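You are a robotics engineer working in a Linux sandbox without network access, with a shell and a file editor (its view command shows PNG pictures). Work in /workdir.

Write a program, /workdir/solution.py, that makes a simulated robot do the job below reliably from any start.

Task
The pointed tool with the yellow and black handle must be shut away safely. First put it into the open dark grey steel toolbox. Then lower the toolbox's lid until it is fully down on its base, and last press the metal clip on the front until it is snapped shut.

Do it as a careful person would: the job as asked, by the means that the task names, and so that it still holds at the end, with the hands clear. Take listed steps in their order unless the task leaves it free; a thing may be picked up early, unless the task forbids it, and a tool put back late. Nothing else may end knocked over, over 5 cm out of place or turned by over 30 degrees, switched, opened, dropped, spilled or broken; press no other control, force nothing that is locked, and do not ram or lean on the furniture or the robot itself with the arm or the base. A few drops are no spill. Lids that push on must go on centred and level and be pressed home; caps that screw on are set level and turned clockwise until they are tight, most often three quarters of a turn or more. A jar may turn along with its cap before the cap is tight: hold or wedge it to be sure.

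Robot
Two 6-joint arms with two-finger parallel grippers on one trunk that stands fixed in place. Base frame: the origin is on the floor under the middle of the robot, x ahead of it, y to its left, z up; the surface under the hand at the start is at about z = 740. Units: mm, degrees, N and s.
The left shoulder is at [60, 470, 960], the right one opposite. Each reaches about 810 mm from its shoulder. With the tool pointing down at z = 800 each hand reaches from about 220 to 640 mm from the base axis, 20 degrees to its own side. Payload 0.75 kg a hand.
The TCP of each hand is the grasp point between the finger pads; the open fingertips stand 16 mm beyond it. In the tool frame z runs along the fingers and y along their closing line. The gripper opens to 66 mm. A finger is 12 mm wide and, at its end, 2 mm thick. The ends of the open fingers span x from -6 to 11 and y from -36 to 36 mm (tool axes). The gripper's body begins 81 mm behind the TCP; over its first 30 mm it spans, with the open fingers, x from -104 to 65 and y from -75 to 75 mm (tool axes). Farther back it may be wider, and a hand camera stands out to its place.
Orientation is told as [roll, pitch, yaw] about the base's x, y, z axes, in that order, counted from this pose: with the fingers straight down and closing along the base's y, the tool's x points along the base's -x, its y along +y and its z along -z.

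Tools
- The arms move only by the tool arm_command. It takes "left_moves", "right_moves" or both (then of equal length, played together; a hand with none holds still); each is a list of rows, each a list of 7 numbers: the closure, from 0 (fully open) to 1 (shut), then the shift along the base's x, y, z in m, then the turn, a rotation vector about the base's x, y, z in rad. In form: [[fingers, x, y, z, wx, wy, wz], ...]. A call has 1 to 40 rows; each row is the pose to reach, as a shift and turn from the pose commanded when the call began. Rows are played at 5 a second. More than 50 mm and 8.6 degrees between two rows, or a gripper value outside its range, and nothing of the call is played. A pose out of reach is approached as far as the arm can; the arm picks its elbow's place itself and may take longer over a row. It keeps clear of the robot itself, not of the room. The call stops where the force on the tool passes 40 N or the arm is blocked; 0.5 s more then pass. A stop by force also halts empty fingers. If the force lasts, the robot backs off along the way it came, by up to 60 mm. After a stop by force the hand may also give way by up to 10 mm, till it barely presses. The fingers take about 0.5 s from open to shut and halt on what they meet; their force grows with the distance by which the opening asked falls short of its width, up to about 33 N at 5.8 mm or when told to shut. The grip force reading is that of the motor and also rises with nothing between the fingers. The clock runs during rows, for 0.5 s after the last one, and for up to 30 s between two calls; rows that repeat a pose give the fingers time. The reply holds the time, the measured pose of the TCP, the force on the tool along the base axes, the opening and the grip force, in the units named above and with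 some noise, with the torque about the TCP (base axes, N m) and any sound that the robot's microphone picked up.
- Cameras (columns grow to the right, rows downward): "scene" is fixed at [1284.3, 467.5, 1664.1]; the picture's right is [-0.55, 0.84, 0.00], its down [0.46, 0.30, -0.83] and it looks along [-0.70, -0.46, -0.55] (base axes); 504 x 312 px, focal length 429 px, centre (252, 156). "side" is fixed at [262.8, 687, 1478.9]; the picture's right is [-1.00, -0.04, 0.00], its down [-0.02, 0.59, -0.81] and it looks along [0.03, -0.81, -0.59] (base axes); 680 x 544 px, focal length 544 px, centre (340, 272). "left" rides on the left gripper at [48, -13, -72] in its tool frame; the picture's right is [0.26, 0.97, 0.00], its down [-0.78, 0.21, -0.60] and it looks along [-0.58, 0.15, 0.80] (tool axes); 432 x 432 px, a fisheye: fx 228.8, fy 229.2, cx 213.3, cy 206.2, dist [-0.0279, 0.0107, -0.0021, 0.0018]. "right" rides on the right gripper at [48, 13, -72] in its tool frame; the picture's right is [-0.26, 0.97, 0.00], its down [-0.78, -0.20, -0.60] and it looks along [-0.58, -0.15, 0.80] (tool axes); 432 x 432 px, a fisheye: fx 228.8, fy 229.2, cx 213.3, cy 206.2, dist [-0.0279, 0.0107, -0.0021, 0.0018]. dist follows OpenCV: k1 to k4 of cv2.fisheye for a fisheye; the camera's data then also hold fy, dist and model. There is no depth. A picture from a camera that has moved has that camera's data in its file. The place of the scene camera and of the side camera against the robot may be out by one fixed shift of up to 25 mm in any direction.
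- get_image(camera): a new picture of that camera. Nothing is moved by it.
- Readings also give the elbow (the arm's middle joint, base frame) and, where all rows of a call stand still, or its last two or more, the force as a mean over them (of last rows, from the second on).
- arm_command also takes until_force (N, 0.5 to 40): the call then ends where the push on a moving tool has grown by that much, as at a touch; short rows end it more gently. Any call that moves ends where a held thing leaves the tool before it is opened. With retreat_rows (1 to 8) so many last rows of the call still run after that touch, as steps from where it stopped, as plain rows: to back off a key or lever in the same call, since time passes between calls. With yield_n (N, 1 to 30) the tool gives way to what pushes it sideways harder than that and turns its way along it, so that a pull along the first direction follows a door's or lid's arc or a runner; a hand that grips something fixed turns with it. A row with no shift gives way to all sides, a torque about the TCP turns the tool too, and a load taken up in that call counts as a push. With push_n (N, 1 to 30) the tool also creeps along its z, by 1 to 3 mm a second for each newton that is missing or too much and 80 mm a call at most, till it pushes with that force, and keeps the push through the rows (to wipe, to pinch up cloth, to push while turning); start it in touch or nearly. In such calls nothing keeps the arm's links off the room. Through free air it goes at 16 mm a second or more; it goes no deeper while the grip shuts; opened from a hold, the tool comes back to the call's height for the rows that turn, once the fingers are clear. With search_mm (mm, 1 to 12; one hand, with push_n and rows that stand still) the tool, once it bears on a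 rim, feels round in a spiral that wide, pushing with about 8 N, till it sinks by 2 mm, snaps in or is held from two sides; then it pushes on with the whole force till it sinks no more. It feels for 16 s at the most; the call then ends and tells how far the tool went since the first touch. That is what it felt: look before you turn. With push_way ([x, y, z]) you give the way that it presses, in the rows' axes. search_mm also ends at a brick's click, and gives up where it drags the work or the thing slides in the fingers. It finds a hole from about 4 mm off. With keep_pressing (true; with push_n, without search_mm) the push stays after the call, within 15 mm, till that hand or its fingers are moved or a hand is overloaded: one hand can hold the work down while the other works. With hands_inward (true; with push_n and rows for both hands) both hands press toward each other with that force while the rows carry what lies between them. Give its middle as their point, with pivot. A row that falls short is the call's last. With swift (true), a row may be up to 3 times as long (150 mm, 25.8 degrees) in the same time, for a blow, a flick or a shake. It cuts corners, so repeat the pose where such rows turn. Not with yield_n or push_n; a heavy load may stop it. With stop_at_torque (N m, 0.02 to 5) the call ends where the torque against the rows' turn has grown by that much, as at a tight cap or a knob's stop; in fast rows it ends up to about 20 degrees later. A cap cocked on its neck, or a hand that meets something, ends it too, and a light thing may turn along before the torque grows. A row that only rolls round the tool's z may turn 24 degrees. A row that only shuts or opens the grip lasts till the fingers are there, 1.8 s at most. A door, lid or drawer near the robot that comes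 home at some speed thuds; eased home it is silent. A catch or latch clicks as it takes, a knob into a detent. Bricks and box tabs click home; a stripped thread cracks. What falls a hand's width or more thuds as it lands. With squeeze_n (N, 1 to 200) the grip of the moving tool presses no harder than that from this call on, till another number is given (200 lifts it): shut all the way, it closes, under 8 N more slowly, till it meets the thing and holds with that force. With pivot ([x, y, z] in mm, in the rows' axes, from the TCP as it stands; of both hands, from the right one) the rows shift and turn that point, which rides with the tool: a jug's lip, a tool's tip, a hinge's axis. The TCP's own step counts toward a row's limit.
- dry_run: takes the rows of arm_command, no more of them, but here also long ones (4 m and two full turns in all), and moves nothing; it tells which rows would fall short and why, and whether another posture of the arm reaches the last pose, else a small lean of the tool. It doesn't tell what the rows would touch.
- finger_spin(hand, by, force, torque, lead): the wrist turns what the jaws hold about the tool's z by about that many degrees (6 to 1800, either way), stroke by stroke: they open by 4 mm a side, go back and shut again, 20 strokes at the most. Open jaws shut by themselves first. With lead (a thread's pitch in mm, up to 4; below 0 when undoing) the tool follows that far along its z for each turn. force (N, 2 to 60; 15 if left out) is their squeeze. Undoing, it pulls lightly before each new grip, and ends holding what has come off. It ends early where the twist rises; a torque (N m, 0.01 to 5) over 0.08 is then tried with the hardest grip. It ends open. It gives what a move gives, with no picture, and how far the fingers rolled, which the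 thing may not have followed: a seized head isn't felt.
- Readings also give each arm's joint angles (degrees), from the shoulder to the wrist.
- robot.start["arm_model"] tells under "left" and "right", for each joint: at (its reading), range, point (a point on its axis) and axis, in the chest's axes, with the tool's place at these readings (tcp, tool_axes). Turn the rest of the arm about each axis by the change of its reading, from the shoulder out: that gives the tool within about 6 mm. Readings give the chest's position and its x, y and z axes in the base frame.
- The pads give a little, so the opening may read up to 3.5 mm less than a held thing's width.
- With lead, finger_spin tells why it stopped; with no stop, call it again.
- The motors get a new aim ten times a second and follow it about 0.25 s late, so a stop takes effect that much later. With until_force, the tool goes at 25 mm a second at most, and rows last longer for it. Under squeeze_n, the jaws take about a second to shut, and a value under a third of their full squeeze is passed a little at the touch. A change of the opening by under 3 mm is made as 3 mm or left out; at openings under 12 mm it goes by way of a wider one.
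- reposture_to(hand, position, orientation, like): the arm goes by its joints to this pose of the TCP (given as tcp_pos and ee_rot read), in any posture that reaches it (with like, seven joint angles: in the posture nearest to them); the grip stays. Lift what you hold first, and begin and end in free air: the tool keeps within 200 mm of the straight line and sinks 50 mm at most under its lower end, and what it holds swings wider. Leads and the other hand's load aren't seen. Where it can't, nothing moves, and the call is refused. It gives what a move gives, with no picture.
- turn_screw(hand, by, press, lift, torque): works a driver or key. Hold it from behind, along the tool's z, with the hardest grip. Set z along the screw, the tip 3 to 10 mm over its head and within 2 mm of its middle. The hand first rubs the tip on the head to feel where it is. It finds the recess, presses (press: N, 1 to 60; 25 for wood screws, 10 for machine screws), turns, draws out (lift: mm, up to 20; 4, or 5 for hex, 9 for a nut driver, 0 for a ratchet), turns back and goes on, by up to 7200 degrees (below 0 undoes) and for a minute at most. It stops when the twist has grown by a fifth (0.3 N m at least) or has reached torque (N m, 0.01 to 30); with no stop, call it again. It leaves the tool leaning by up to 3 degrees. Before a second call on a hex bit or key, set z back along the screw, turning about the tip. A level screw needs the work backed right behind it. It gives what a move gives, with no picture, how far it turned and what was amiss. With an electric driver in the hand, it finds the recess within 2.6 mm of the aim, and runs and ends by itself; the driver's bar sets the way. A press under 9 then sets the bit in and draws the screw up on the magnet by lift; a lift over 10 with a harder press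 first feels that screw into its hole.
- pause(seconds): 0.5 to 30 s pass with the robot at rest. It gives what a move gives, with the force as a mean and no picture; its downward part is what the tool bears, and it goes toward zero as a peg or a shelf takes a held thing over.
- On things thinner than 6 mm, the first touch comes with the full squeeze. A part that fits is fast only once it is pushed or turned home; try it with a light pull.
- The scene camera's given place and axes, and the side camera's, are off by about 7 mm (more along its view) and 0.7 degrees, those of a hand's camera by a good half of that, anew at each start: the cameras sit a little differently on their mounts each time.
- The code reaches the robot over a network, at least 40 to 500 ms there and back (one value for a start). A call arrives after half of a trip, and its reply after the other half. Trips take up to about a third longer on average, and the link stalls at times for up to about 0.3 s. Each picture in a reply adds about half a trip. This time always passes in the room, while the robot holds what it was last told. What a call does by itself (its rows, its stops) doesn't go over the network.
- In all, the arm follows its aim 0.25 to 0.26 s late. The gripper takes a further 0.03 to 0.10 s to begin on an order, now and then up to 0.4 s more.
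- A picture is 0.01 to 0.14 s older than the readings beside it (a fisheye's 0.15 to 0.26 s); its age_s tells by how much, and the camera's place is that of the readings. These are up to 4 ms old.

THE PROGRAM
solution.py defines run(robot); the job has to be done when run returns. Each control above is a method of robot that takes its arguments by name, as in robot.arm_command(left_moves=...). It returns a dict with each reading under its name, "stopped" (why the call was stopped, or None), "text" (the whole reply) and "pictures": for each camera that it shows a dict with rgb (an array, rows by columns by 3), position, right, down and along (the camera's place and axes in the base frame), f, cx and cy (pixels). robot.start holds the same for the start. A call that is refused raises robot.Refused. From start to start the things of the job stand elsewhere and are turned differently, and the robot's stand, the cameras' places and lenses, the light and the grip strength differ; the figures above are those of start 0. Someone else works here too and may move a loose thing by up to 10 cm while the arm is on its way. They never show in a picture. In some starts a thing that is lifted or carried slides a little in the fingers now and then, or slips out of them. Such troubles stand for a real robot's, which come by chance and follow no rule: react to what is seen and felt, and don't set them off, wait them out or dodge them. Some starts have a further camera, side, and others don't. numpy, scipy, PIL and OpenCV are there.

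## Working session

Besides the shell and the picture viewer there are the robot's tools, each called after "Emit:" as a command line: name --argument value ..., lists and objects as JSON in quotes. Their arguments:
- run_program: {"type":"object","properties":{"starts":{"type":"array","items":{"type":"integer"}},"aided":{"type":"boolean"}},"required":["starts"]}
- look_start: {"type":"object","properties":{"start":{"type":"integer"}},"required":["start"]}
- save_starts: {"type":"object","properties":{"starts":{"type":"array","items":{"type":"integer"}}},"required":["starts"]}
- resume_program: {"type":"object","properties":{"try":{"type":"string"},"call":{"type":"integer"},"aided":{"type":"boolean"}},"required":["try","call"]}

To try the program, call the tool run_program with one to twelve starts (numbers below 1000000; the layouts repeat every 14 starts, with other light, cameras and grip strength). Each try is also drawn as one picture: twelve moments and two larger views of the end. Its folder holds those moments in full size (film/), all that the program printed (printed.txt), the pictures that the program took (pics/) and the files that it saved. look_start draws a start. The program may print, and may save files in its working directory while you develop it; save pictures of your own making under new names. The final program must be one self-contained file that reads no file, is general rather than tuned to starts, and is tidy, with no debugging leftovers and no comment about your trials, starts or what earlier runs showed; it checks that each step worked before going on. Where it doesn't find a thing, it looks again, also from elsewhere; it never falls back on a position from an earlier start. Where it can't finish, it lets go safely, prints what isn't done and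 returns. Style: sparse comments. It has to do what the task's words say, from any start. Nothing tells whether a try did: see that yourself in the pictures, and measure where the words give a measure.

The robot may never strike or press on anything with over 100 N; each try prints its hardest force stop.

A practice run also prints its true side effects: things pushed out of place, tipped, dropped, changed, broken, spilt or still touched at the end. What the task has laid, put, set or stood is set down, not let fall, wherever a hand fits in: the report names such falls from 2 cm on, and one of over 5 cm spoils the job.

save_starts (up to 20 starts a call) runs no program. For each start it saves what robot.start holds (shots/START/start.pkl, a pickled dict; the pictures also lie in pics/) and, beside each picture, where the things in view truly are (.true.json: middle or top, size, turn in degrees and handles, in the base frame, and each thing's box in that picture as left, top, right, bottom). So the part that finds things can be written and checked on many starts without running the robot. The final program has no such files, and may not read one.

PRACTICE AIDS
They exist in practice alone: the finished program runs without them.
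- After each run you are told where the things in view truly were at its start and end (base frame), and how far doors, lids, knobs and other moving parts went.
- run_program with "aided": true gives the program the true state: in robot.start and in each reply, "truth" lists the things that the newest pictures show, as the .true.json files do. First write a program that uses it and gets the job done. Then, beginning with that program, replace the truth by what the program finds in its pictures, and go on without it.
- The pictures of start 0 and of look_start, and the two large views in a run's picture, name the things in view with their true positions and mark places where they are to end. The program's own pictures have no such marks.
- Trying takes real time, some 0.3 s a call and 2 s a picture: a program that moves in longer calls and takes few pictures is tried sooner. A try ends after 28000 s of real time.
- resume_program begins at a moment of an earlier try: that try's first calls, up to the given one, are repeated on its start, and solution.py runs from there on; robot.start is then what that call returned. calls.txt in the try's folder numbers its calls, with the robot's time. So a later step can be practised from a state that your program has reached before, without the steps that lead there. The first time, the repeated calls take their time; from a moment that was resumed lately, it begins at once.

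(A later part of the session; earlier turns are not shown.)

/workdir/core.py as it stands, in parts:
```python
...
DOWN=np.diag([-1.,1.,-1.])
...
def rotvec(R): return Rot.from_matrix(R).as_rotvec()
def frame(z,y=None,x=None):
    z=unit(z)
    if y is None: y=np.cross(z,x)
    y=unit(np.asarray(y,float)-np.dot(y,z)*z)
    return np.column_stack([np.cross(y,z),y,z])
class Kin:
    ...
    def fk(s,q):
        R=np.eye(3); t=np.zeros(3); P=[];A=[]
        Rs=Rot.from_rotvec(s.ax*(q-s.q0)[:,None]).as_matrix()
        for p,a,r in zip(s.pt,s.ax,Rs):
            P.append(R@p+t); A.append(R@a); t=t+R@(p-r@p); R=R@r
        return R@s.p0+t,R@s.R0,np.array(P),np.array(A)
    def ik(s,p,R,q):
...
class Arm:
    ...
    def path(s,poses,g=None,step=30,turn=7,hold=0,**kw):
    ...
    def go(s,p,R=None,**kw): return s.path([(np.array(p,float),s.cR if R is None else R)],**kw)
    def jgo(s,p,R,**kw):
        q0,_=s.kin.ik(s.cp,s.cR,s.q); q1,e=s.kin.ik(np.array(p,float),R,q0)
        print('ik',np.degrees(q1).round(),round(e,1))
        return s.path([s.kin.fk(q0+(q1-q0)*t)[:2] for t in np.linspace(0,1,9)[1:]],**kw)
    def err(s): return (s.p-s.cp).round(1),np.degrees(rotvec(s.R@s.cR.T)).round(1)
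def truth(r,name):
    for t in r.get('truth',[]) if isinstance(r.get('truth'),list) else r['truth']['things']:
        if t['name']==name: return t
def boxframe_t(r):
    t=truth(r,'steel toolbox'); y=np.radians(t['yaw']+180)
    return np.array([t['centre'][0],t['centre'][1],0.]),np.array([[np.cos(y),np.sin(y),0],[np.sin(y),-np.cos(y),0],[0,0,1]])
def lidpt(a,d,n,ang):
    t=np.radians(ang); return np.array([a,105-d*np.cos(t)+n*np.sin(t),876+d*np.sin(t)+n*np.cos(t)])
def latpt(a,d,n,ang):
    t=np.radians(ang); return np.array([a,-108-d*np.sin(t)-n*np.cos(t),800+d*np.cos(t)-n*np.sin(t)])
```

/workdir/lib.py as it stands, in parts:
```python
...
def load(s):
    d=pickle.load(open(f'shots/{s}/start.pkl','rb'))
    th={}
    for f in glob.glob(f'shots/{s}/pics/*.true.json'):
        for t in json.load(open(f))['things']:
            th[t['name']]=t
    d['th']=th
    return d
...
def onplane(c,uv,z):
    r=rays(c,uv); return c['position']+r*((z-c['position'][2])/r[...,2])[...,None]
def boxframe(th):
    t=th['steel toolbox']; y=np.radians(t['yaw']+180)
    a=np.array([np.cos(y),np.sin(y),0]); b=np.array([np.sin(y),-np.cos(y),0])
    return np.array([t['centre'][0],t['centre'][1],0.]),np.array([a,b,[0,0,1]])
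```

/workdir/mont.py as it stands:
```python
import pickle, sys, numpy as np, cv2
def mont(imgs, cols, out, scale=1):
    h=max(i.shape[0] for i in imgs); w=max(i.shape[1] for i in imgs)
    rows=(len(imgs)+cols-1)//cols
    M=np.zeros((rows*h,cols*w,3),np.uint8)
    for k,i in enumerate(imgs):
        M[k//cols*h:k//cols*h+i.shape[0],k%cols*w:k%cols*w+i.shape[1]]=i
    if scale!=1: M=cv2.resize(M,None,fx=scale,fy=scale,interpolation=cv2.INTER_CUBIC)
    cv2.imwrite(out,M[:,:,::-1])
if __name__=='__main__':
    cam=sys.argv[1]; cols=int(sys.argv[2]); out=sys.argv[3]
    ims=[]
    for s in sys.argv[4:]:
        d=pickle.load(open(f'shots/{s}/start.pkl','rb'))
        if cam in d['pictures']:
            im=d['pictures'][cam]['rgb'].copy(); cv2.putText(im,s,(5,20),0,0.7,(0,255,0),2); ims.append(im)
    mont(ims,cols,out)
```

```bash
cd /workdir; cat > e2.py <<'E'
def run(robot):
    R=Arm(robot,'right'); L=Arm(robot,'left')
    O,B=boxframe_t(robot.start); W=lambda v:np.array(v,float)@B+O; V=lambda v:np.array(v,float)@B
    t=truth(robot.start,'punch-down tool'); y=np.radians(t['yaw']); ax=np.array([np.cos(y),np.sin(y),0]); h=np.array(t['centre'])-30*ax
    Rl=frame([0,0,-1],x=ax)
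    g=h+18*ax
    def pic(c):
        r=robot.get_image(camera=c); t=truth(r,'punch-down tool'); print('   pic',c,t and (t['centre'],t['yaw'],t['tilt'])); return r
    L.jgo(g+[0,0,200],Rl); pic('left'); print(L.err(),L.f)
    L.go(g+[0,0,80],g=.2); pic('left'); print(L.err(),L.f)
    L.go(g+[0,0,35]); pic('left'); print(L.err(),L.f)
    r=L.go(g+[0,0,-15],until_force=6); print(L.p,L.f,r['text'][:300]); pic('left')
    L.go(L.p+[0,0,8]); print(L.p,L.f)
    L.go(L.cp,g=1,hold=4); print(L.p,L.gap,L.last['left_grip_force']); pic('left')
    L.go(L.cp+[0,0,120]); print(L.p,L.gap); pic('left')
    H=np.array([330,80,980.])
    L.jgo(H,frame([0,-1,0],x=[-1,0,0])); print(L.err(),L.gap); pic('left')
    Rr=frame([0,1,0],x=[-1,0,0])
    R.jgo(H+[0,-150,0],Rr); print(R.err()); pic('right'); pic('left')
    R.go(H+[38,-60,0]); print(R.err()); pic('right'); pic('left'); pic('side'); pic('scene')
E
cat core.py e2.py > solution.py
```

```text
(no output)
```

Emit:
run_program --starts '[1]' --aided true

```text
start 1: the program ran to its end; ended at 27 s after 23 calls; force stops 0; side effects: tool is still touched; picture: runs/003_start1/film.png
truly, at the start (base frame, mm): punch-down tool middle [409.0, 193.0, 752.0], turned 50.0 degrees; steel toolbox middle [483.0, -140.0, 807.0], turned -125.0 degrees; steel toolbox lid middle [613.0, -231.0, 970.0], turned to 105.0 degrees (shut 0.0, open 105.0); toolbox latch middle [319.0, -105.0, 809.0], turned to 70.0 degrees (shut 0.0, open 70.0); wire nut middle [354.0, -262.0, 755.0], turned -119.0 degrees; wire nut middle [373.0, -234.0, 755.0], turned -124.0 degrees; pull grip box middle [426.0, -192.0, 764.0], turned -127.0 degrees; screwdriver middle [390.0, -144.0, 756.0], turned -126.0 degrees; wall plate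 middle [506.0, -132.0, 747.0], turned -123.0 degrees
truly, at the end (base frame, mm): punch-down tool middle [326.0, 70.0, 973.0], turned 179.0 degrees; steel toolbox middle [483.0, -140.0, 807.0], turned -125.0 degrees; steel toolbox lid middle [613.0, -231.0, 970.0], turned to 105.0 degrees (shut 0.0, open 105.0); toolbox latch middle [319.0, -105.0, 809.0], turned to 70.0 degrees (shut 0.0, open 70.0); screwdriver middle [390.0, -144.0, 756.0], turned -126.0 degrees; outlet box middle [542.0, -56.0, 778.0], turned -125.0 degrees; pull grip box middle [426.0, -192.0, 764.0], turned -127.0 degrees; cable tie roll middle [573.0, 10.0, 753.0], turned -126.0 degrees; wall plate middle [506.0, -132.0, 747.0], turned -123.0 degrees; wire nut middle [373.0, -234.0, 755.0], turned -124.0 degrees; wire nut middle [354.0, -262.0, 755.0], turned -119.0 degrees; white test lead middle [551.0, 324.0, 743.0]; green test lead middle [621.0, 324.0, 743.0]
truly, parts that move: steel toolbox lid turns from 0 (shut) to 105 (open) degrees: 105 at the start, 105 to 105 on the way, 105 at the end; toolbox latch turns from 0 (shut) to 70 (open) degrees: 70 at the start, 70 to 70 on the way, 70 at the end
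ik [ 40.  19.  85.  -0.  76. -90.] 0.0
   pic left ([409.0, 193.0, 752.0], 50.0, 0)
(array([-2.4,  1.2, -7. ]), array([1.8, 3.4, 0.3])) [ 14.7 -11.9   0.9]
   pic left ([409.0, 193.0, 752.0], 50.0, 0)
(array([-2.2,  3.9, 10.1]), array([0.7, 1.6, 0.3])) [ 2.8 -1.2  5.1]
   pic left ([409.0, 193.0, 752.0], 50.0, 0)
(array([-2.4,  4. ,  9.6]), array([0.7, 1.6, 0.4])) [ 3.  -1.6  5.8]
STOP stopped in row 2 (left hand): the force on the tool changed by as much as was asked; the commanded pose now lies on the row's line, as far along as the tool got
[398.7 188.1 757.3] [-3.2  2.3  1.5] time_s: 10.5
left_tcp_pos: [398.7, 188.1, 757.3]
left_ee_rot: [-1.7, -0.5, -129.7]
left_contact_force: [-3.2, 2.3, 1.5]
left_ft_torque: [-0.21, -0.53, -0.01]
left_finger_gap: 52.8
left_grip_force: 0.1
left_joint angles: [39.5, 37.2, 0.0, 96.2, 0.6, 48.3, -90.5]
left_elbow: [235.9, 324.1, 1163.2]
rig
   pic left ([409.0, 193.0, 752.0], 50.0, 0)
[396.4 190.  758. ] [ 1.1 -2.3 -6.6]
[396.7 190.1 758.7] 21.0 31.7
   pic left ([403.0, 197.0, 753.0], 49.0, 3)
[398.2 188.7 872.9] 21.0
   pic left ([404.0, 196.0, 868.0], 49.0, 4)
ik [ 35.  19. 125. 120.  70. -60.] 0.0
(array([ 3.7, -4.6, -8.8]), array([ 2.6,  1.3, -0.5])) 21.0
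   pic left ([326.0, 70.0, 973.0], 178.0, 88)
ik [ 37.  20. 124. 121.  69. -60.] 0.3
(array([-3.1,  0.1,  4.2]), array([ 0.4,  0.2, -0.1]))
   pic right ([326.0, 70.0, 973.0], 179.0, 88)
   pic left ([326.0, 70.0, 973.0], 179.0, 88)
(array([-2.9, -4.7, -1.7]), array([-0.3,  0.6, -0.6]))
   pic right ([326.0, 70.0, 973.0], 179.0, 88)
   pic left ([326.0, 70.0, 973.0], 179.0, 88)
   pic side ([326.0, 70.0, 973.0], 179.0, 88)
   pic scene ([326.0, 70.0, 973.0], 179.0, 88)
```

```bash
cd /workdir; cat > pm.py <<'E'
import sys,glob,cv2,os
from mont import mont
run=sorted(glob.glob(f'runs/{sys.argv[1]}*'))[0]; cols=int(sys.argv[2]); sc=float(sys.argv[3])
fs=sorted(f for p in sys.argv[4:] for f in glob.glob(f'{run}/pics/{p}.png'))
ims=[]
for f in fs:
    im=cv2.imread(f)[:,:,::-1].copy(); cv2.putText(im,os.path.basename(f)[:-4],(5,14),0,.5,(0,255,0),1); ims.append(im)
mont(ims,cols,'v/a.png',sc); print([os.path.basename(f) for f in fs])
E
python3 pm.py 003 4 1 '0[0-9][1-9]_[lr]*' '0[1-9]0_[lr]*'
```

```text
['003_left.png', '005_left.png', '007_left.png', '010_left.png', '013_left.png', '015_left.png', '018_left.png', '021_right.png', '022_left.png', '024_right.png', '025_left.png']
```

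View /workdir/v/a.png

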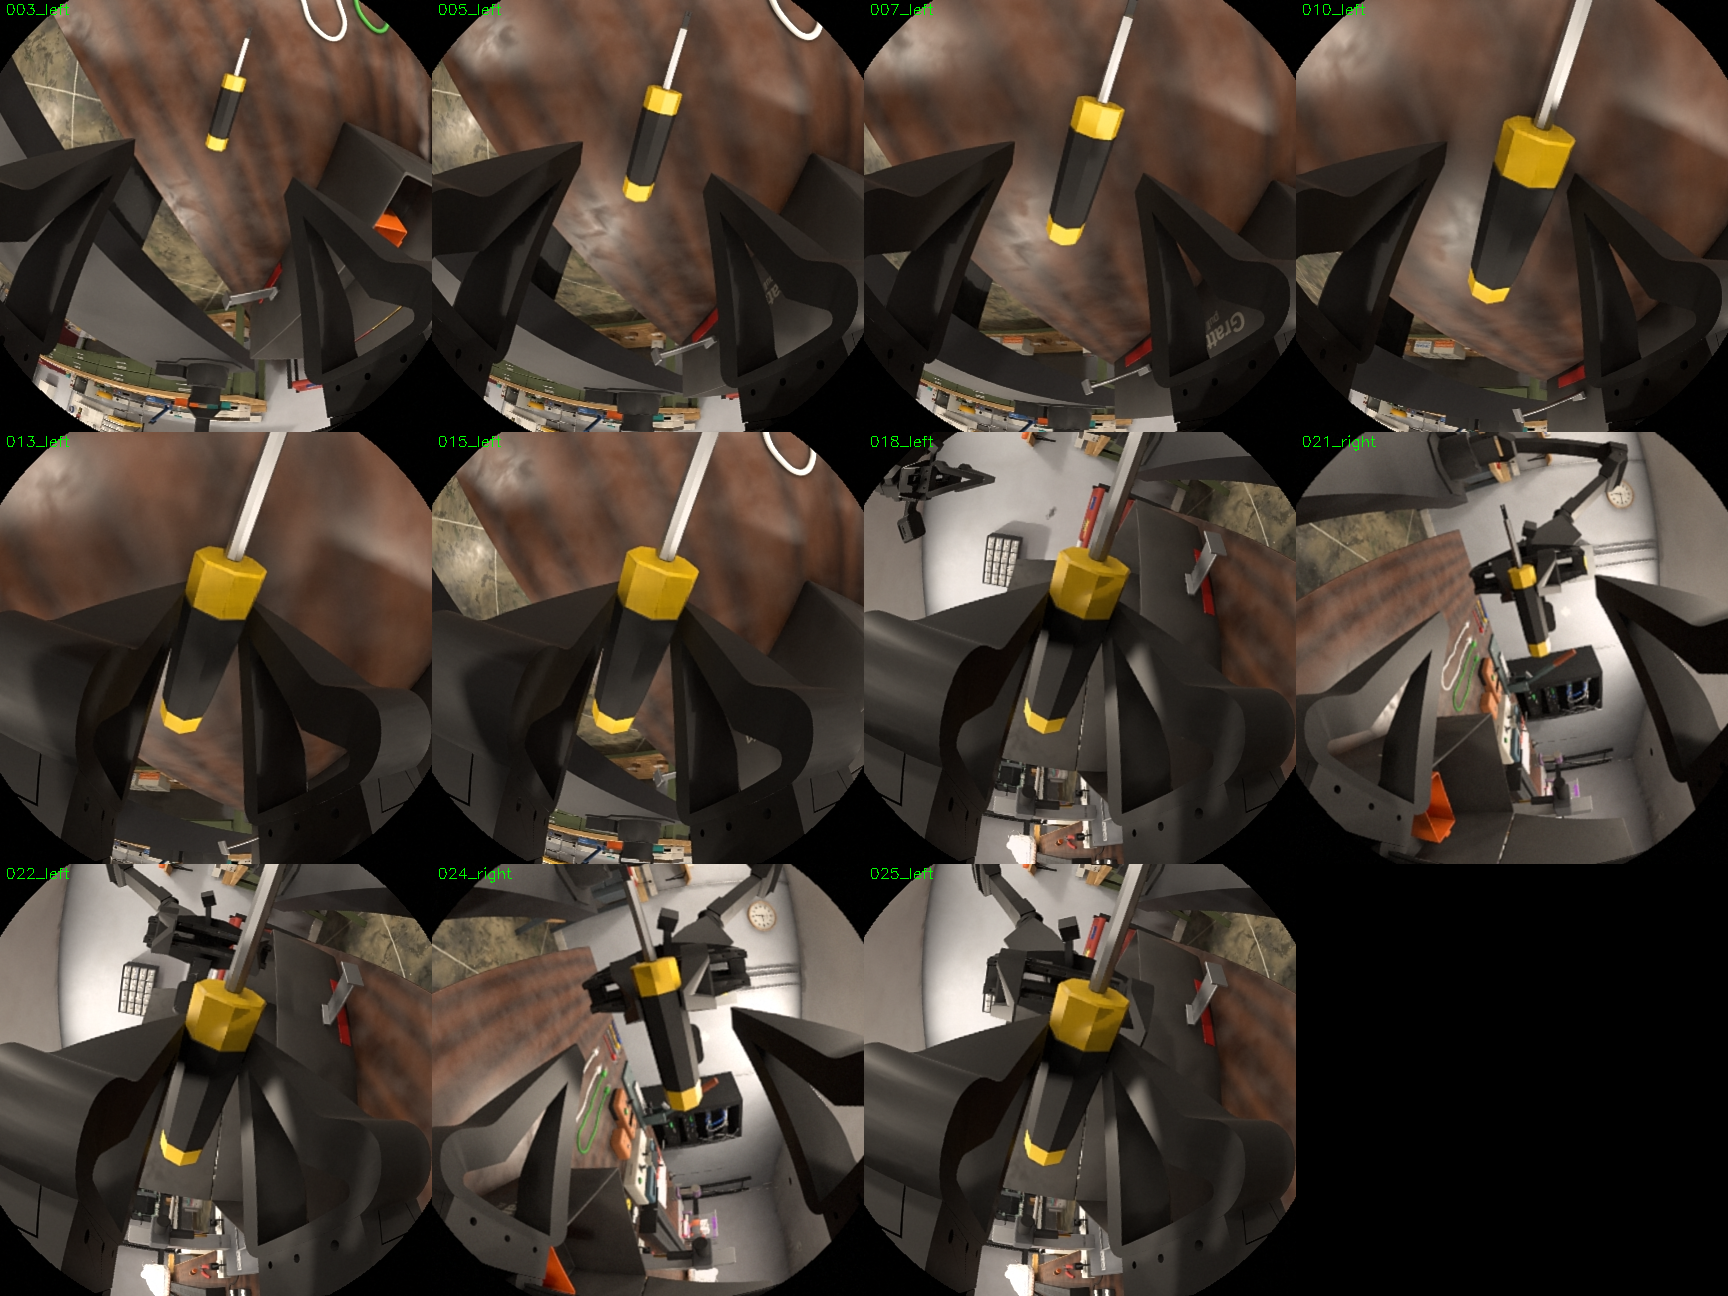

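```bash
cd /workdir; python3 -c "
import cv2,numpy as np
from mont import mont
g=lambda f,x0,y0,x1,y1,s:(255*(cv2.resize(cv2.imread('runs/003_start1/pics/'+f)[y0:y1,x0:x1,::-1],None,fx=s,fy=s,interpolation=cv2.INTER_CUBIC)/255.)**.6).astype(np.uint8)
mont([g('010_left.png',140,80,320,320,2.5),g('026_side.png',270,60,600,300,2.5),g('018_left.png',280,80,400,200,5)],3,'v/a.png',.8)
"; ls runs/003_start1/pics | grep png | tail -4
```

```text
024_right.png
025_left.png
026_side.png
027_scene.png
```

View /workdir/v/a.png

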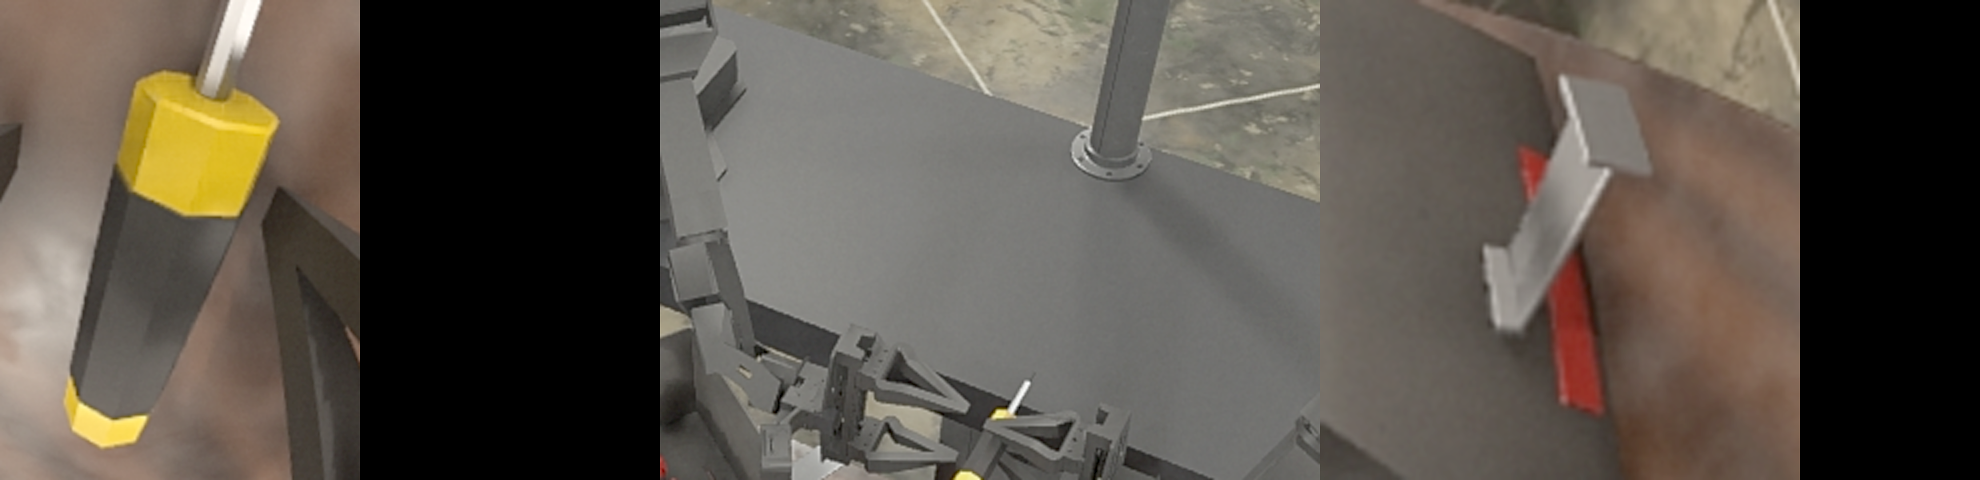

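```bash
cd /workdir; cat > t3.py <<'E'
from lib import *
from core import *
np.set_printoptions(suppress=True,linewidth=200)
def lidpose(O,B,ang,ag,lam,beta=5,d=198,n=28):
    t=np.radians(ang+beta); l=np.radians(lam)
    z=np.array([np.sin(l),np.cos(l)*np.cos(t),-np.cos(l)*np.sin(t)])
    y=np.array([0,np.sin(t),np.cos(t)])
    R=frame(z@B,y=y@B)
    if R[:,0]@B[0]>0: R=frame(z@B,y=-y@B)
    return lidpt(ag,d,n,ang)@B+O,R
if __name__=='__main__':
  for s in (0,2,4,10,12):
    d=load(s); O,B=boxframe(d['th']); k=Kin(d,'right'); q=k.q0
    print('==',s)
    for ang,lam,dd in [(105,35,250),(105,35,198),(90,30,198),(75,20,198),(60,10,198),(45,0,198),(30,-5,198),(15,-10,198),(2,-10,198),(2,-10,250)]:
        p,R=lidpose(O,B,ang,-160,lam,d=dd); q,e=k.ik(p,R,q); P=k.fk(q)[2]
        print(ang,lam,np.degrees(q).round(),round(e),'wrist',P[4].round(),round(np.linalg.norm(P[4]-P[1])))
E
python3 t3.py
```

```text
== 0
105 35 [ -5.  25.  54.  40.  96. -48.] 0 wrist [ 533. -510. 1264.] 563
105 35 [ -4.  21.  70.  40.  86. -54.] 0 wrist [ 521. -502. 1214.] 527
90 30 [  5.   7.  84.  27.  74. -53.] 0 wrist [ 455. -438. 1246.] 489
75 20 [ 19.  -2.  92.   4.  68. -38.] 0 wrist [ 392. -355. 1259.] 461
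60 10 [ 37.  -4.  99. -22.  69. -15.] 0 wrist [ 328. -269. 1240.] 436
45 0 [ 53.   0. 103. -41.  78.   7.] 0 wrist [ 274. -189. 1189.] 421
30 -5 [ 64.   9. 107. -53.  86.  26.] 0 wrist [ 225. -133. 1113.] 405
15 -10 [ 70.  23. 107. -58.  96.  42.] 0 wrist [ 195.  -91. 1022.] 407
2 -10 [ 74.  35. 106. -63. 102.  55.] 0 wrist [176. -78. 935.] 410
2 -10 [ 80.  37. 101. -58. 107.  54.] 0 wrist [133. -48. 937.] 429
== 2
105 35 [ -2.  10.  77.  39.  85. -46.] 0 wrist [ 468. -487. 1264.] 509
105 35 [ -1.   8.  89.  40.  77. -52.] 0 wrist [ 458. -478. 1214.] 472
90 30 [ 10.  -3.  96.  24.  68. -44.] 0 wrist [ 397. -408. 1246.] 447
75 20 [ 28.  -8.  99.  -2.  67. -23.] 0 wrist [ 341. -320. 1259.] 438
60 10 [ 47.  -5. 100. -25.  75.  -1.] 0 wrist [ 285. -229. 1240.] 433
45 0 [ 61.   4.  99. -39.  87.  17.] 0 wrist [ 238. -144. 1189.] 436
30 -5 [ 71.  15.  99. -47.  96.  31.] 0 wrist [ 194.  -85. 1113.] 436
15 -10 [ 76.  29.  96. -52. 105.  43.] 0 wrist [ 168.  -40. 1022.] 447
2 -10 [ 78.  41.  94. -56. 111.  53.] 0 wrist [150. -25. 935.] 455
2 -10 [ 84.  45.  86. -53. 117.  51.] 0 wrist [111.   8. 937.] 481
== 4
105 35 [  5.  41.  33.  41. 101. -58.] 65 wrist [ 587. -426. 1231.] 595
105 35 [  5.  45.  33.  40. 102. -60.] 41 wrist [ 604. -418. 1196.] 595
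90 30 [ 10.  38.  34.  31. 101. -64.] 0 wrist [ 572. -381. 1246.] 594
75 20 [ 18.  16.  69.  14.  78. -68.] 0 wrist [ 477. -337. 1259.] 530
60 10 [ 29.   2.  92.  -7.  61. -54.] 0 wrist [ 381. -292. 1240.] 462
45 0 [ 44.  -5. 109. -38.  54. -23.] 0 wrist [ 295. -246. 1189.] 397
30 -5 [ 56.  -4. 124. -65.  58.  13.] 0 wrist [ 226. -220. 1113.] 337
15 -10 [ 66.   8. 131. -81.  71.  43.] 0 wrist [ 180. -197. 1022.] 304
2 -10 [ 71.  24. 133. -89.  83.  65.] 0 wrist [ 157. -194.  935.] 293
2 -10 [ 81.  23. 135. -80.  87.  66.] 0 wrist [ 105. -188.  937.] 287
== 10
105 35 [  7.  49.  11.  39. 104. -27.] 1 wrist [ 581. -410. 1263.] 606
105 35 [  8.  34.  48.  38.  86. -40.] 0 wrist [ 571. -402. 1214.] 575
90 30 [ 17.  22.  63.  22.  75. -39.] 0 wrist [ 505. -338. 1246.] 546
75 20 [ 29.  16.  69.  -0.  73. -27.] 0 wrist [ 442. -255. 1259.] 531
60 10 [ 43.  16.  73. -23.  77. -11.] 0 wrist [ 378. -169. 1240.] 520
45 0 [ 55.  21.  74. -40.  86.   4.] 0 wrist [ 324.  -89. 1189.] 517
30 -5 [ 64.  29.  76. -53.  93.  18.] 0 wrist [ 275.  -33. 1113.] 510
15 -10 [ 69.  41.  74. -61. 102.  29.] 0 wrist [ 245.    9. 1022.] 517
2 -10 [ 71.  51.  73. -69. 107.  38.] 0 wrist [226.  22. 935.] 520
2 -10 [ 77.  54.  66. -66. 113.  36.] 0 wrist [183.  52. 937.] 537
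== 12
105 35 [ -4.  47.  15.  42. 108. -36.] 0 wrist [ 582. -510. 1264.] 605
105 35 [ -4.  33.  50.  39.  92. -49.] 0 wrist [ 571. -502. 1214.] 572
90 30 [  4.  18.  69.  26.  78. -52.] 0 wrist [ 505. -438. 1246.] 530
75 20 [ 17.   8.  80.   5.  70. -41.] 0 wrist [ 442. -355. 1259.] 499
60 10 [ 32.   3.  90. -20.  68. -21.] 0 wrist [ 378. -269. 1240.] 469
45 0 [ 47.   6.  96. -41.  76.   2.] 0 wrist [ 324. -189. 1189.] 449
30 -5 [ 57.  13. 101. -55.  83.  21.] 0 wrist [ 275. -133. 1113.] 428
15 -10 [ 64.  26. 102. -63.  93.  38.] 0 wrist [ 245.  -91. 1022.] 426
2 -10 [ 67.  37. 102. -68.  99.  51.] 0 wrist [226. -78. 935.] 427
2 -10 [ 74.  39.  98. -64. 104.  51.] 0 wrist [183. -48. 937.] 440
```

```bash
cd /workdir; cat > e3.py <<'E'
def lidpose(O,B,ang,ag,lam,beta=5,d=198,n=28):
    t=np.radians(ang+beta); l=np.radians(lam)
    z=np.array([np.sin(l),np.cos(l)*np.cos(t),-np.cos(l)*np.sin(t)])
    y=np.array([0,np.sin(t),np.cos(t)])
    R=frame(z@B,y=y@B)
    if R[:,0]@B[0]>0: R=frame(z@B,y=-y@B)
    return lidpt(ag,d,n,ang)@B+O,R
def run(robot):
    R=Arm(robot,'right'); L=Arm(robot,'left')
    O,B=boxframe_t(robot.start); W=lambda v:np.array(v,float)@B+O; V=lambda v:np.array(v,float)@B
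    def st(tag,cam='side'):
        snd=[l for l in R.last['text'].split('\n') if not l.startswith(('left','right','chest','time'))]
        r=robot.get_image(camera=cam); g=lambda n,k:(truth(r,n) or {}).get(k)
        print(tag,'err',*R.err(),'F',(B@R.f).round(1),'lid',g('steel toolbox lid','now'),'latch',g('toolbox latch','now'),g('steel toolbox','centre'),snd)
    L.jgo([330,330,1100],DOWN)
    lam=lambda a:np.interp(a,[0,45,105],[0,5,35])
    P=lambda a,**k:lidpose(O,B,a,-160,lam(a),**k)
    p,Rr=P(105,d=260)
    R.jgo(p+V([0,-90,10]),Rr); R.go(p); st('above','right')
    R.go(*P(105),step=15); st('in','right')
    for a0,a1 in [(105,75),(75,50),(50,25),(25,8),(8,2),(2,0)]:
        R.path([P(a) for a in np.linspace(a0,a1,int((a0-a1)/2.5)+2)[1:]]); st(a1,'right' if a1 in(8,0) else 'side')
    R.go(*P(0,d=250),step=4); st('out','right')
    t=np.radians(25); Rl=frame(V([0,np.cos(t),-np.sin(t)]),x=[0,0,-1])
    tip=lambda a,d=70,n=10:W(latpt(-66,d,n,a))-16*Rl[:,2]
    R.jgo(W([-66,-250,860]),Rl,g=.85); st('front','right')
    R.go(W([-66,-235,800]));R.go(tip(88),step=15); st('under','right')
    for a0,a1 in [(88,60),(60,40),(40,20),(20,10),(10,0)]:
        R.path([(tip(a),Rl) for a in np.linspace(a0,a1,int((a0-a1)/4)+2)[1:]]); st(a1)
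    for n in (5,0,-5,-10,-15):
        R.go(tip(0,n=n),step=3); st(n)
    R.go(tip(0,n=70),g=0); st('back','right')
E
cat core.py e3.py > solution.py
```

```text
(no output)
```

Emit:
run_program --starts '[0]' --aided true

```text
start 0: the program ran to its end; ended at 51 s after 47 calls; force stops 1, the hardest at 40 N; side effects: none; picture: runs/004_start0/film.png
truly, at the start (base frame, mm): punch-down tool middle [398.0, 190.0, 752.0], turned 131.0 degrees; steel toolbox middle [483.0, -140.0, 807.0], turned -125.0 degrees; steel toolbox lid middle [613.0, -231.0, 970.0], turned to 105.0 degrees (shut 0.0, open 105.0); toolbox latch middle [319.0, -105.0, 809.0], turned to 70.0 degrees (shut 0.0, open 70.0); wire nut middle [354.0, -262.0, 755.0], turned -119.0 degrees; wire nut middle [373.0, -234.0, 755.0], turned -124.0 degrees; pull grip box middle [426.0, -192.0, 764.0], turned -127.0 degrees; screwdriver middle [390.0, -144.0, 756.0], turned -126.0 degrees; wall plate middle [506.0, -132.0, 747.0], turned -123.0 degrees
truly, at the end (base frame, mm): punch-down tool middle [398.0, 190.0, 752.0], turned 131.0 degrees; steel toolbox middle [482.0, -140.0, 807.0], turned -125.0 degrees; steel toolbox lid middle [482.0, -140.0, 904.0], turned to -0.0 degrees (shut 0.0, open 105.0); toolbox latch middle [319.0, -105.0, 809.0], turned to 70.0 degrees (shut 0.0, open 70.0); pull grip box middle [426.0, -192.0, 764.0], turned -127.0 degrees; outlet box middle [542.0, -56.0, 778.0], turned -125.0 degrees; cable tie roll middle [573.0, 10.0, 753.0], turned -126.0 degrees; white test lead middle [551.0, 324.0, 743.0]
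truly, parts that move: steel toolbox lid turns from 0 (shut) to 105 (open) degrees: 105 at the start, -0 to 105 on the way, -0 at the end; toolbox latch turns from 0 (shut) to 70 (open) degrees: 70 at the start, 70 to 70 on the way, 70 at the end; cell tester test button slides from 0 (shut) to 3 (open) mm: -0 at the start, -0 to -0 on the way, -0 at the end; insert press power switch turns from -24 (shut) to 24 (open) degrees: -24 at the start, -24 to -24 on the way, -24 at the end
9 -0.1  1.6] lid 8.7 latch 70.0 [483.0, -140.0, 807.0] ['stops so far: 1, the hardest at 40 N']
2 err [-0.8 -3.3  3.8] [-1.4  0.8  0.8] F [-13.    3.9   5.8] lid 3.3 latch 70.0 [483.0, -140.0, 807.0] ['stops so far: 1, the hardest at 40 N']
0 err [-1.4 -2.9 10.6] [-1.8  0.7  0.4] F [-18.6   2.6  14.6] lid 3.6 latch 70.0 [483.0, -140.0, 807.0] ['stops so far: 1, the hardest at 40 N']
out err [ 1.1 -0.9  4.2] [-1.5  0.3  0.7] F [-12.3   8.2   6.4] lid -0.0 latch 70.0 [482.0, -140.0, 807.0] ['stops so far: 1, the hardest at 40 N']
ik [ 86.  51.  71. -52. 100. 133.] 0.0
front err [ 2.1 -2.   2. ] [-2.4  0.5 -0.3] F [-17.8  12.3   4.8] lid -0.0 latch 70.0 [482.0, -140.0, 807.0] ['stops so far: 1, the hardest at 40 N']
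under err [-15.4   5.9  42.8] [-3.8  0.8 -0.4] F [ 18.  -10.5  -8.6] lid -0.0 latch 70.0 [482.0, -140.0, 807.0] ['stops so far: 1, the hardest at 40 N']
60 err [-13.5   4.7  42.4] [-3.4  0.8 -0.3] F [ 18.5 -10.2  -9. ] lid -0.0 latch 70.0 [482.0, -140.0, 807.0] ['stops so far: 1, the hardest at 40 N']
40 err [-13.8   7.7  41.8] [-3.4  0.8 -0.3] F [17.9 -9.8 -8.1] lid -0.0 latch 70.0 [482.0, -140.0, 807.0] ['stops so far: 1, the hardest at 40 N']
20 err [-14.2   7.5  43.5] [-3.5  0.8 -0.6] F [ 20.  -10.8  -7.1] lid -0.0 latch 70.0 [482.0, -140.0, 807.0] ['stops so far: 1, the hardest at 40 N']
10 err [-14.7   7.9  42.8] [-3.5  0.8 -0.5] F [19.1 -9.1 -6.7] lid -0.0 latch 70.0 [482.0, -140.0, 807.0] ['stops so far: 1, the hardest at 40 N']
0 err [-13.8   8.7  43.1] [-3.5  0.8 -0.6] F [18.8 -8.9 -6.2] lid -0.0 latch 70.0 [482.0, -140.0, 807.0] ['stops so far: 1, the hardest at 40 N']
5 err [-13.3   7.7  43.2] [-3.5  0.9 -0.6] F [18.7 -8.  -7. ] lid -0.0 latch 70.0 [482.0, -140.0, 807.0] ['stops so far: 1, the hardest at 40 N']
0 err [-14.2   7.6  43.1] [-3.5  1.  -0.4] F [19.8 -8.6 -6. ] lid -0.0 latch 70.0 [482.0, -140.0, 807.0] ['stops so far: 1, the hardest at 40 N']
-5 err [-13.9   7.2  43.8] [-3.5  0.9 -0.7] F [19.4 -8.7 -5.7] lid -0.0 latch 70.0 [482.0, -140.0, 807.0] ['stops so far: 1, the hardest at 40 N']
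-10 err [-14.3   7.6  43.9] [-3.4  1.  -0.6] F [19.8 -7.9 -5.4] lid -0.0 latch 70.0 [482.0, -140.0, 807.0] ['stops so far: 1, the hardest at 40 N']
-15 err [-13.4   7.9  43.4] [-3.3  1.  -0.5] F [18.8 -7.9 -5.8] lid -0.0 latch 70.0 [482.0, -140.0, 807.0] ['stops so far: 1, the hardest at 40 N']
back err [-9.2  2.7 55. ] [-2.1  0.5 -0.4] F [-17.4   9.3   0.4] lid -0.0 latch 70.0 [482.0, -140.0, 807.0] ['stops so far: 1, the hardest at 40 N']
```

```bash
cd /workdir; head -9 runs/004_start0/printed.txt; python3 pm.py 004 4 1 '0[0-9][1-9]_[lr]*' '0[1-9]0_[lr]*'
```

```text
ik [ 27. -10.  94.   0.  97.  27.] 0.1
ik [  1.   8.  75.  39.  89. -45.] 0.3
above err [-2.1  0.1 -3.2] [0.5 0.8 0.1] F [-12.1 -21.8 -12.8] lid 105.0 latch 70.0 [483.0, -140.0, 807.0] []
STOP stopped in row 5 (right hand): the force on the tool passed its limit at 40 N (the readings are from after the stop); the commanded pose is now the measured one
in err [0. 0. 0.] [0. 0. 0.] F [-10.3 -18.2  -9.3] lid 105.0 latch 70.0 [483.0, -140.0, 807.0] ['stops so far: 1, the hardest at 40 N', 'stopped in row 5 (right hand): the force on the tool passed its limit at 40 N (the readings are from after the stop); the commanded pose is now the measured one']
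75 err [ 6.9 -0.9 -3.4] [-0.6  0.4  0.5] F [13.1 14.   8.8] lid 79.0 latch 70.0 [483.0, -140.0, 807.0] ['stops so far: 1, the hardest at 40 N']
50 err [1.8 2.3 3.1] [-0.2  0.4  1.1] F [4.4 1.  3.3] lid 50.4 latch 70.0 [483.0, -140.0, 807.0] ['stops so far: 1, the hardest at 40 N']
25 err [-1.   1.2  5.4] [-0.5  0.7  0.9] F [0.8 0.2 2.9] lid 26.5 latch 70.0 [483.0, -140.0, 807.0] ['stops so far: 1, the hardest at 40 N']
8 err [-1.2 -0.2  2.2] [-0.7  0.8  1.1] F [-1.9 -0.1  1.6] lid 8.7 latch 70.0 [483.0, -140.0, 807.0] ['stops so far: 1, the hardest at 40 N']
['005_right.png', '007_right.png', '017_right.png', '021_right.png', '024_right.png', '026_right.png', '030_right.png', '054_right.png']
```

View /workdir/v/a.png

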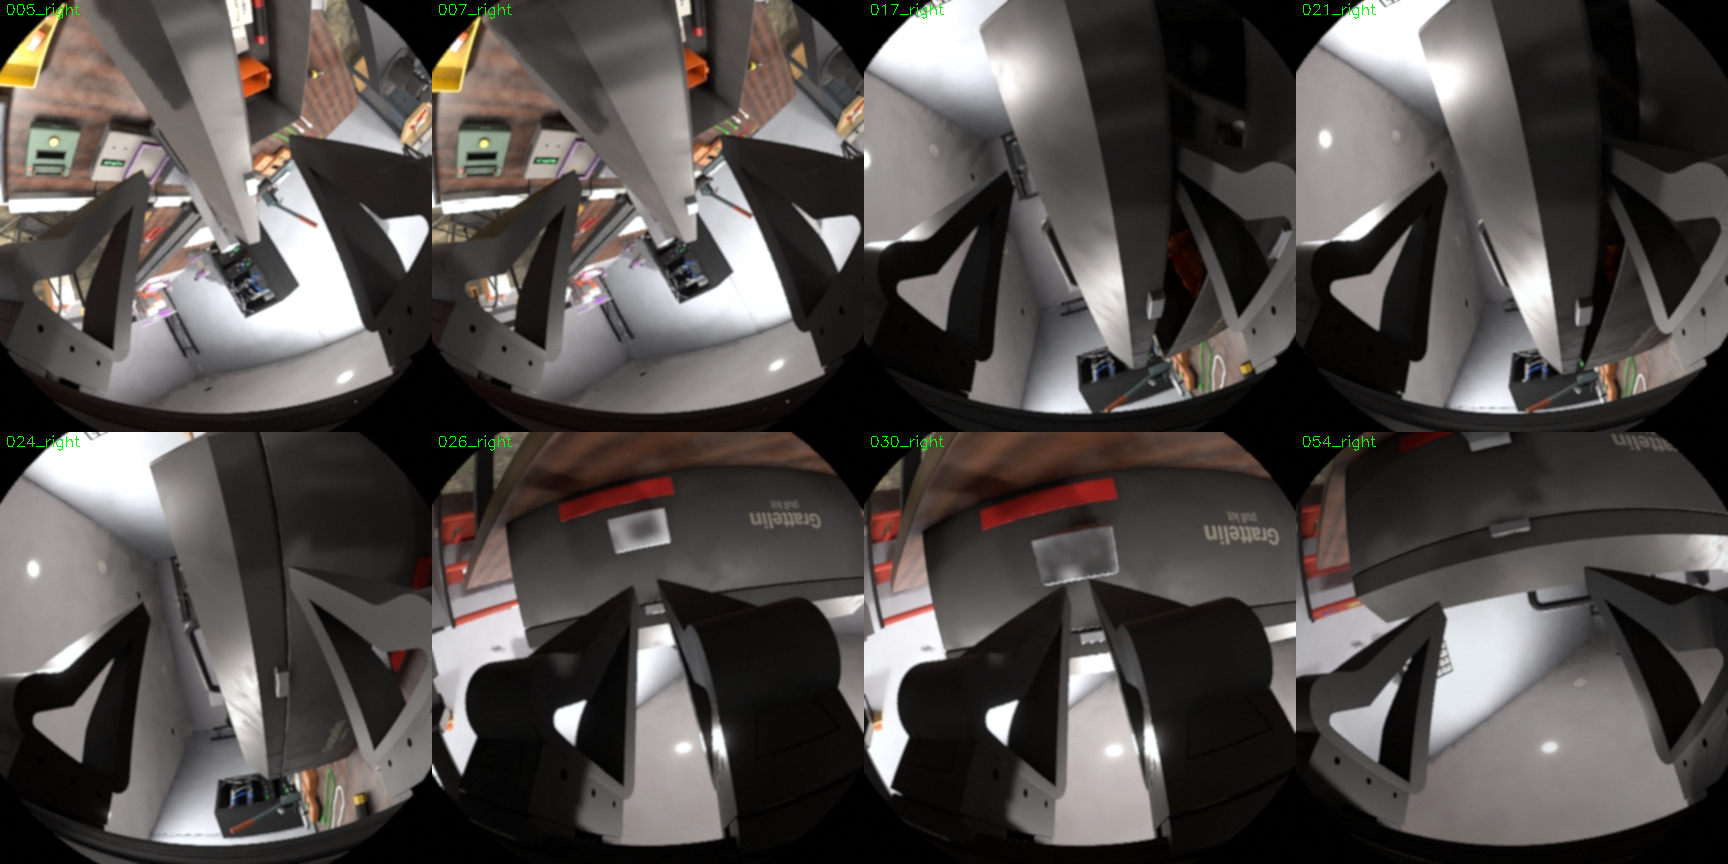

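```bash
cd /workdir; cat > e4.py <<'E'
def run(robot):
    R=Arm(robot,'right'); L=Arm(robot,'left')
    O,B=boxframe_t(robot.start); W=lambda v:np.array(v,float)@B+O; V=lambda v:np.array(v,float)@B
    def dry(A,poses):
        rows=[[1,*((p-A.cp)/1000),*rotvec(Rr@A.cR.T)] for p,Rr in poses]
        return robot.dry_run(**{A.h+'_moves':np.array(rows).tolist()})
    L.jgo([330,400,1100],DOWN)
    r=dry(R,[(np.array([100,-200,z]),DOWN) for z in (1000,900,800)]); print({k:v for k,v in r.items()})
    for x in (140,180,200,220):
        print(x,dry(R,[(np.array([x,-200,z]),DOWN) for z in (1000,780)])['text'][:260])
    for A in (R,L):
      for yaw in ((0,30,60) if A is R else (0,-30,-60)):
        for pitch in (30,45,60):
            t=np.radians(pitch); y=np.radians(yaw); Rl=frame(V([np.cos(t)*np.sin(y),np.cos(t)*np.cos(y),-np.sin(t)]),x=[0,0,-1])
            tip=lambda a,d=80,n=15:W(latpt(-66,d,n,a))-16*Rl[:,2]
            r=dry(A,[(W([-66,-230,950]),Rl),(W([-66,-235,800]),Rl),(tip(85),Rl),(tip(40),Rl),(tip(0),Rl)])
            print(A.h,yaw,pitch,r['text'][:130].replace('\n',' | '))
      if A is R: R.jgo([330,-400,1100],DOWN)
E
cat core.py e4.py > solution.py
```

```text
(no output)
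```

Emit:
run_program --starts '[13]' --aided true

```text
start 13: the program ran to its end; ended at 16 s after 25 calls; force stops 0; side effects: none; picture: runs/005_start13/film.png
truly, at the start (base frame, mm): punch-down tool middle [421.0, 246.0, 752.0], turned 106.0 degrees; steel toolbox middle [446.0, -102.0, 807.0], turned -108.0 degrees; steel toolbox lid middle [597.0, -151.0, 970.0], turned to 105.0 degrees (shut 0.0, open 105.0); toolbox latch middle [279.0, -116.0, 809.0], turned to 70.0 degrees (shut 0.0, open 70.0); wire nut middle [368.0, -224.0, 755.0], turned -107.0 degrees; wire nut middle [358.0, -256.0, 755.0], turned -102.0 degrees; pull grip box middle [407.0, -169.0, 764.0], turned -110.0 degrees; screwdriver middle [358.0, -133.0, 756.0], turned -109.0 degrees; white lead second plug middle [532.0, 523.0, 746.0], turned 0.0 degrees; white lead first plug middle [572.0, 498.0, 746.0], turned 0.0 degrees; white test lead middle [551.0, 374.0, 743.0]; green lead second plug middle [602.0, 523.0, 746.0], turned 0.0 degrees; wall plate middle [466.0, -87.0, 747.0], turned -106.0 degrees
truly, at the end (base frame, mm): punch-down tool middle [421.0, 246.0, 752.0], turned 106.0 degrees; steel toolbox middle [446.0, -102.0, 807.0], turned -108.0 degrees; steel toolbox lid middle [597.0, -151.0, 970.0], turned to 105.0 degrees (shut 0.0, open 105.0); toolbox latch middle [279.0, -116.0, 809.0], turned to 70.0 degrees (shut 0.0, open 70.0); wire nut middle [358.0, -256.0, 755.0], turned -102.0 degrees; wire nut middle [368.0, -224.0, 755.0], turned -107.0 degrees; pull grip box middle [407.0, -169.0, 764.0], turned -110.0 degrees; keystone jack middle [566.0, -420.0, 755.0], turned -98.0 degrees; white test lead middle [551.0, 374.0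, 743.0]; keystone jack middle [567.0, -451.0, 755.0], turned -107.0 degrees; white lead second plug middle [532.0, 523.0, 746.0], turned 0.0 degrees; keystone jack middle [571.0, -487.0, 755.0], turned -114.0 degrees; white lead first plug middle [572.0, 498.0, 746.0], turned 0.0 degrees; keystone jack middle [618.0, -422.0, 755.0], turned -108.0 degrees
truly, parts that move: steel toolbox lid turns from 0 (shut) to 105 (open) degrees: 105 at the start, 105 to 105 on the way, 105 at the end; toolbox latch turns from 0 (shut) to 70 (open) degrees: 70 at the start, 70 to 70 on the way, 70 at the end
y 48.0 mm and 0.0 degrees; another po
right 0 45 right hand would fall short: row 2, 3 (row 2: the arm would meet the robot's body; short by 37.0 mm and 0.0 degrees; another postu
right 0 60 right hand would fall short: row 2 (row 2: the arm would meet the robot's body; short by 34.0 mm and 0.0 degrees; another posture 
right 30 30 right hand would fall short: row 2, 3, 4 (row 2: the arm would meet the robot's body; short by 48.0 mm and 0.0 degrees; another po
right 30 45 right hand would fall short: row 2, 3 (row 2: the arm would meet the robot's body; short by 34.0 mm and 0.0 degrees; another postu
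right 30 60 right hand would fall short: row 2 (row 2: the arm would meet the robot's body; short by 31.0 mm and 0.0 degrees; another posture 
right 60 30 right hand would fall short: row 2, 3, 4 (row 2: the arm would meet the robot's body; short by 48.0 mm and 0.0 degrees; another po
right 60 45 right hand would fall short: row 2, 3 (row 2: the arm would meet the robot's body; short by 45.0 mm and 0.0 degrees; another postu
right 60 60 right hand would fall short: row 2, 3 (row 2: the arm would meet the robot's body; short by 46.0 mm and 0.0 degrees; another postu
ik [ 15. -15.  98.   0.  97.  15.] 0.0
left 0 30 left hand would fall short: row 2, 3, 4 (row 2: the arm would meet the robot's body; short by 48.0 mm and 0.0 degrees; another pos
left 0 45 left hand would fall short: row 2, 3 (row 2: the arm would meet the robot's body; short by 36.0 mm and 0.0 degrees; another postur
left 0 60 left hand would fall short: row 2 (row 2: the arm would meet the robot's body; short by 34.0 mm and 0.0 degrees; another posture o
left -30 30 left hand would fall short: row 2, 3, 4 (row 2: the arm would meet the robot's body; short by 48.0 mm and 0.0 degrees; another pos
left -30 45 left hand would fall short: row 2, 3 (row 2: the arm would meet the robot's body; short by 46.0 mm and 0.0 degrees; another postur
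left -30 60 left hand would fall short: row 2, 3 (row 2: the arm would meet the robot's body; short by 49.0 mm and 0.0 degrees; another postur
left -60 30 left hand would fall short: row 1, 2, 3, 4, 5 (row 1: the arm can't take that pose from this posture; short by 43.0 mm and 8.0 deg
left -60 45 left hand would fall short: row 2, 3 (row 2: the arm would meet the robot's body; short by 49.0 mm and 0.0 degrees; another postur
left -60 60 left hand would fall short: row 2, 3 (row 2: the arm would meet the robot's body; short by 50.0 mm and 0.0 degrees; another postur
```

```bash
cd /workdir; head -8 runs/005_start13/printed.txt | cut -c1-700; python3 -c "
from lib import *
# platform front top edge, two views of start 4 and others
d=load(4)
for z in (800,833,850,880):
    print(z, onplane(d['pictures']['side'],[[42,258],[672,262]],z).round(), onplane(d['pictures']['scene'],[[188,75],[450,208]],z).round())
"
```

```text
ik [ 15. -15.  98.   0.  97.  14.] 0.0
{'stopped': None, 'text': "right hand would fall short: row 3 (row 3: the arm would meet the robot's body; short by 49.0 mm and 0.0 degrees; no clear posture reaches the last pose from here)", 'right hand would fall short': "row 3 (row 3: the arm would meet the robot's body; short by 49.0 mm and 0.0 degrees; no clear posture reaches the last pose from here)", 'truth': [{'name': 'punch-down tool', 'centre': [421.0, 246.0, 752.0], 'size': [150.0, 22.0, 24.0], 'yaw': 106.0, 'tilt': 0, 'foot_top_z': [740.0, 764.0]}, {'name': 'steel toolbox', 'centre': [446.0, -102.0, 807.0], 'size': [460.0, 210.0, 135.0], 'yaw': -108.0, 'tilt': 0, 'foot_top_z': [740.0, 875.0]}, {'name': 'steel toolbox lid', 'cen
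140 right hand would fall short: row 2 (row 2: the arm would meet the robot's body; short by 69.0 mm and 0.0 degrees; no clear posture reaches the last pose from here)
180 right hand would fall short: row 2 (row 2: the arm would meet the robot's body; short by 69.0 mm and 0.0 degrees; no clear posture reaches the last pose from here)
200 right hand would fall short: row 2 (row 2: the arm would meet the robot's body; short by 14.0 mm and 0.0 degrees; no clear posture reaches the last pose from here; it does with the tool turned by [-11.0, 11.0, 0.0] degrees about the base axes)
220 every row is in reach
right 0 30 right hand would fall short: row 2, 3, 4 (row 2: the arm would meet the robot's body; short by 48.0 mm and 0.0 degrees; another po
right 0 45 right hand would fall short: row 2, 3 (row 2: the arm would meet the robot's body; short by 37.0 mm and 0.0 degrees; another postu
800 [[ 151. -608.  800.]
 [ 159.  622.  800.]] [[ 142. -599.  800.]
 [  35.  339.  800.]]
833 [[ 179. -590.  833.]
 [ 186.  603.  833.]] [[ 171. -552.  833.]
 [  70.  344.  833.]]
850 [[ 193. -582.  850.]
 [ 201.  593.  850.]] [[ 186. -528.  850.]
 [  87.  346.  850.]]
880 [[ 219. -566.  880.]
 [ 226.  576.  880.]] [[ 212. -486.  880.]
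 [ 118.  350.  880.]]
```

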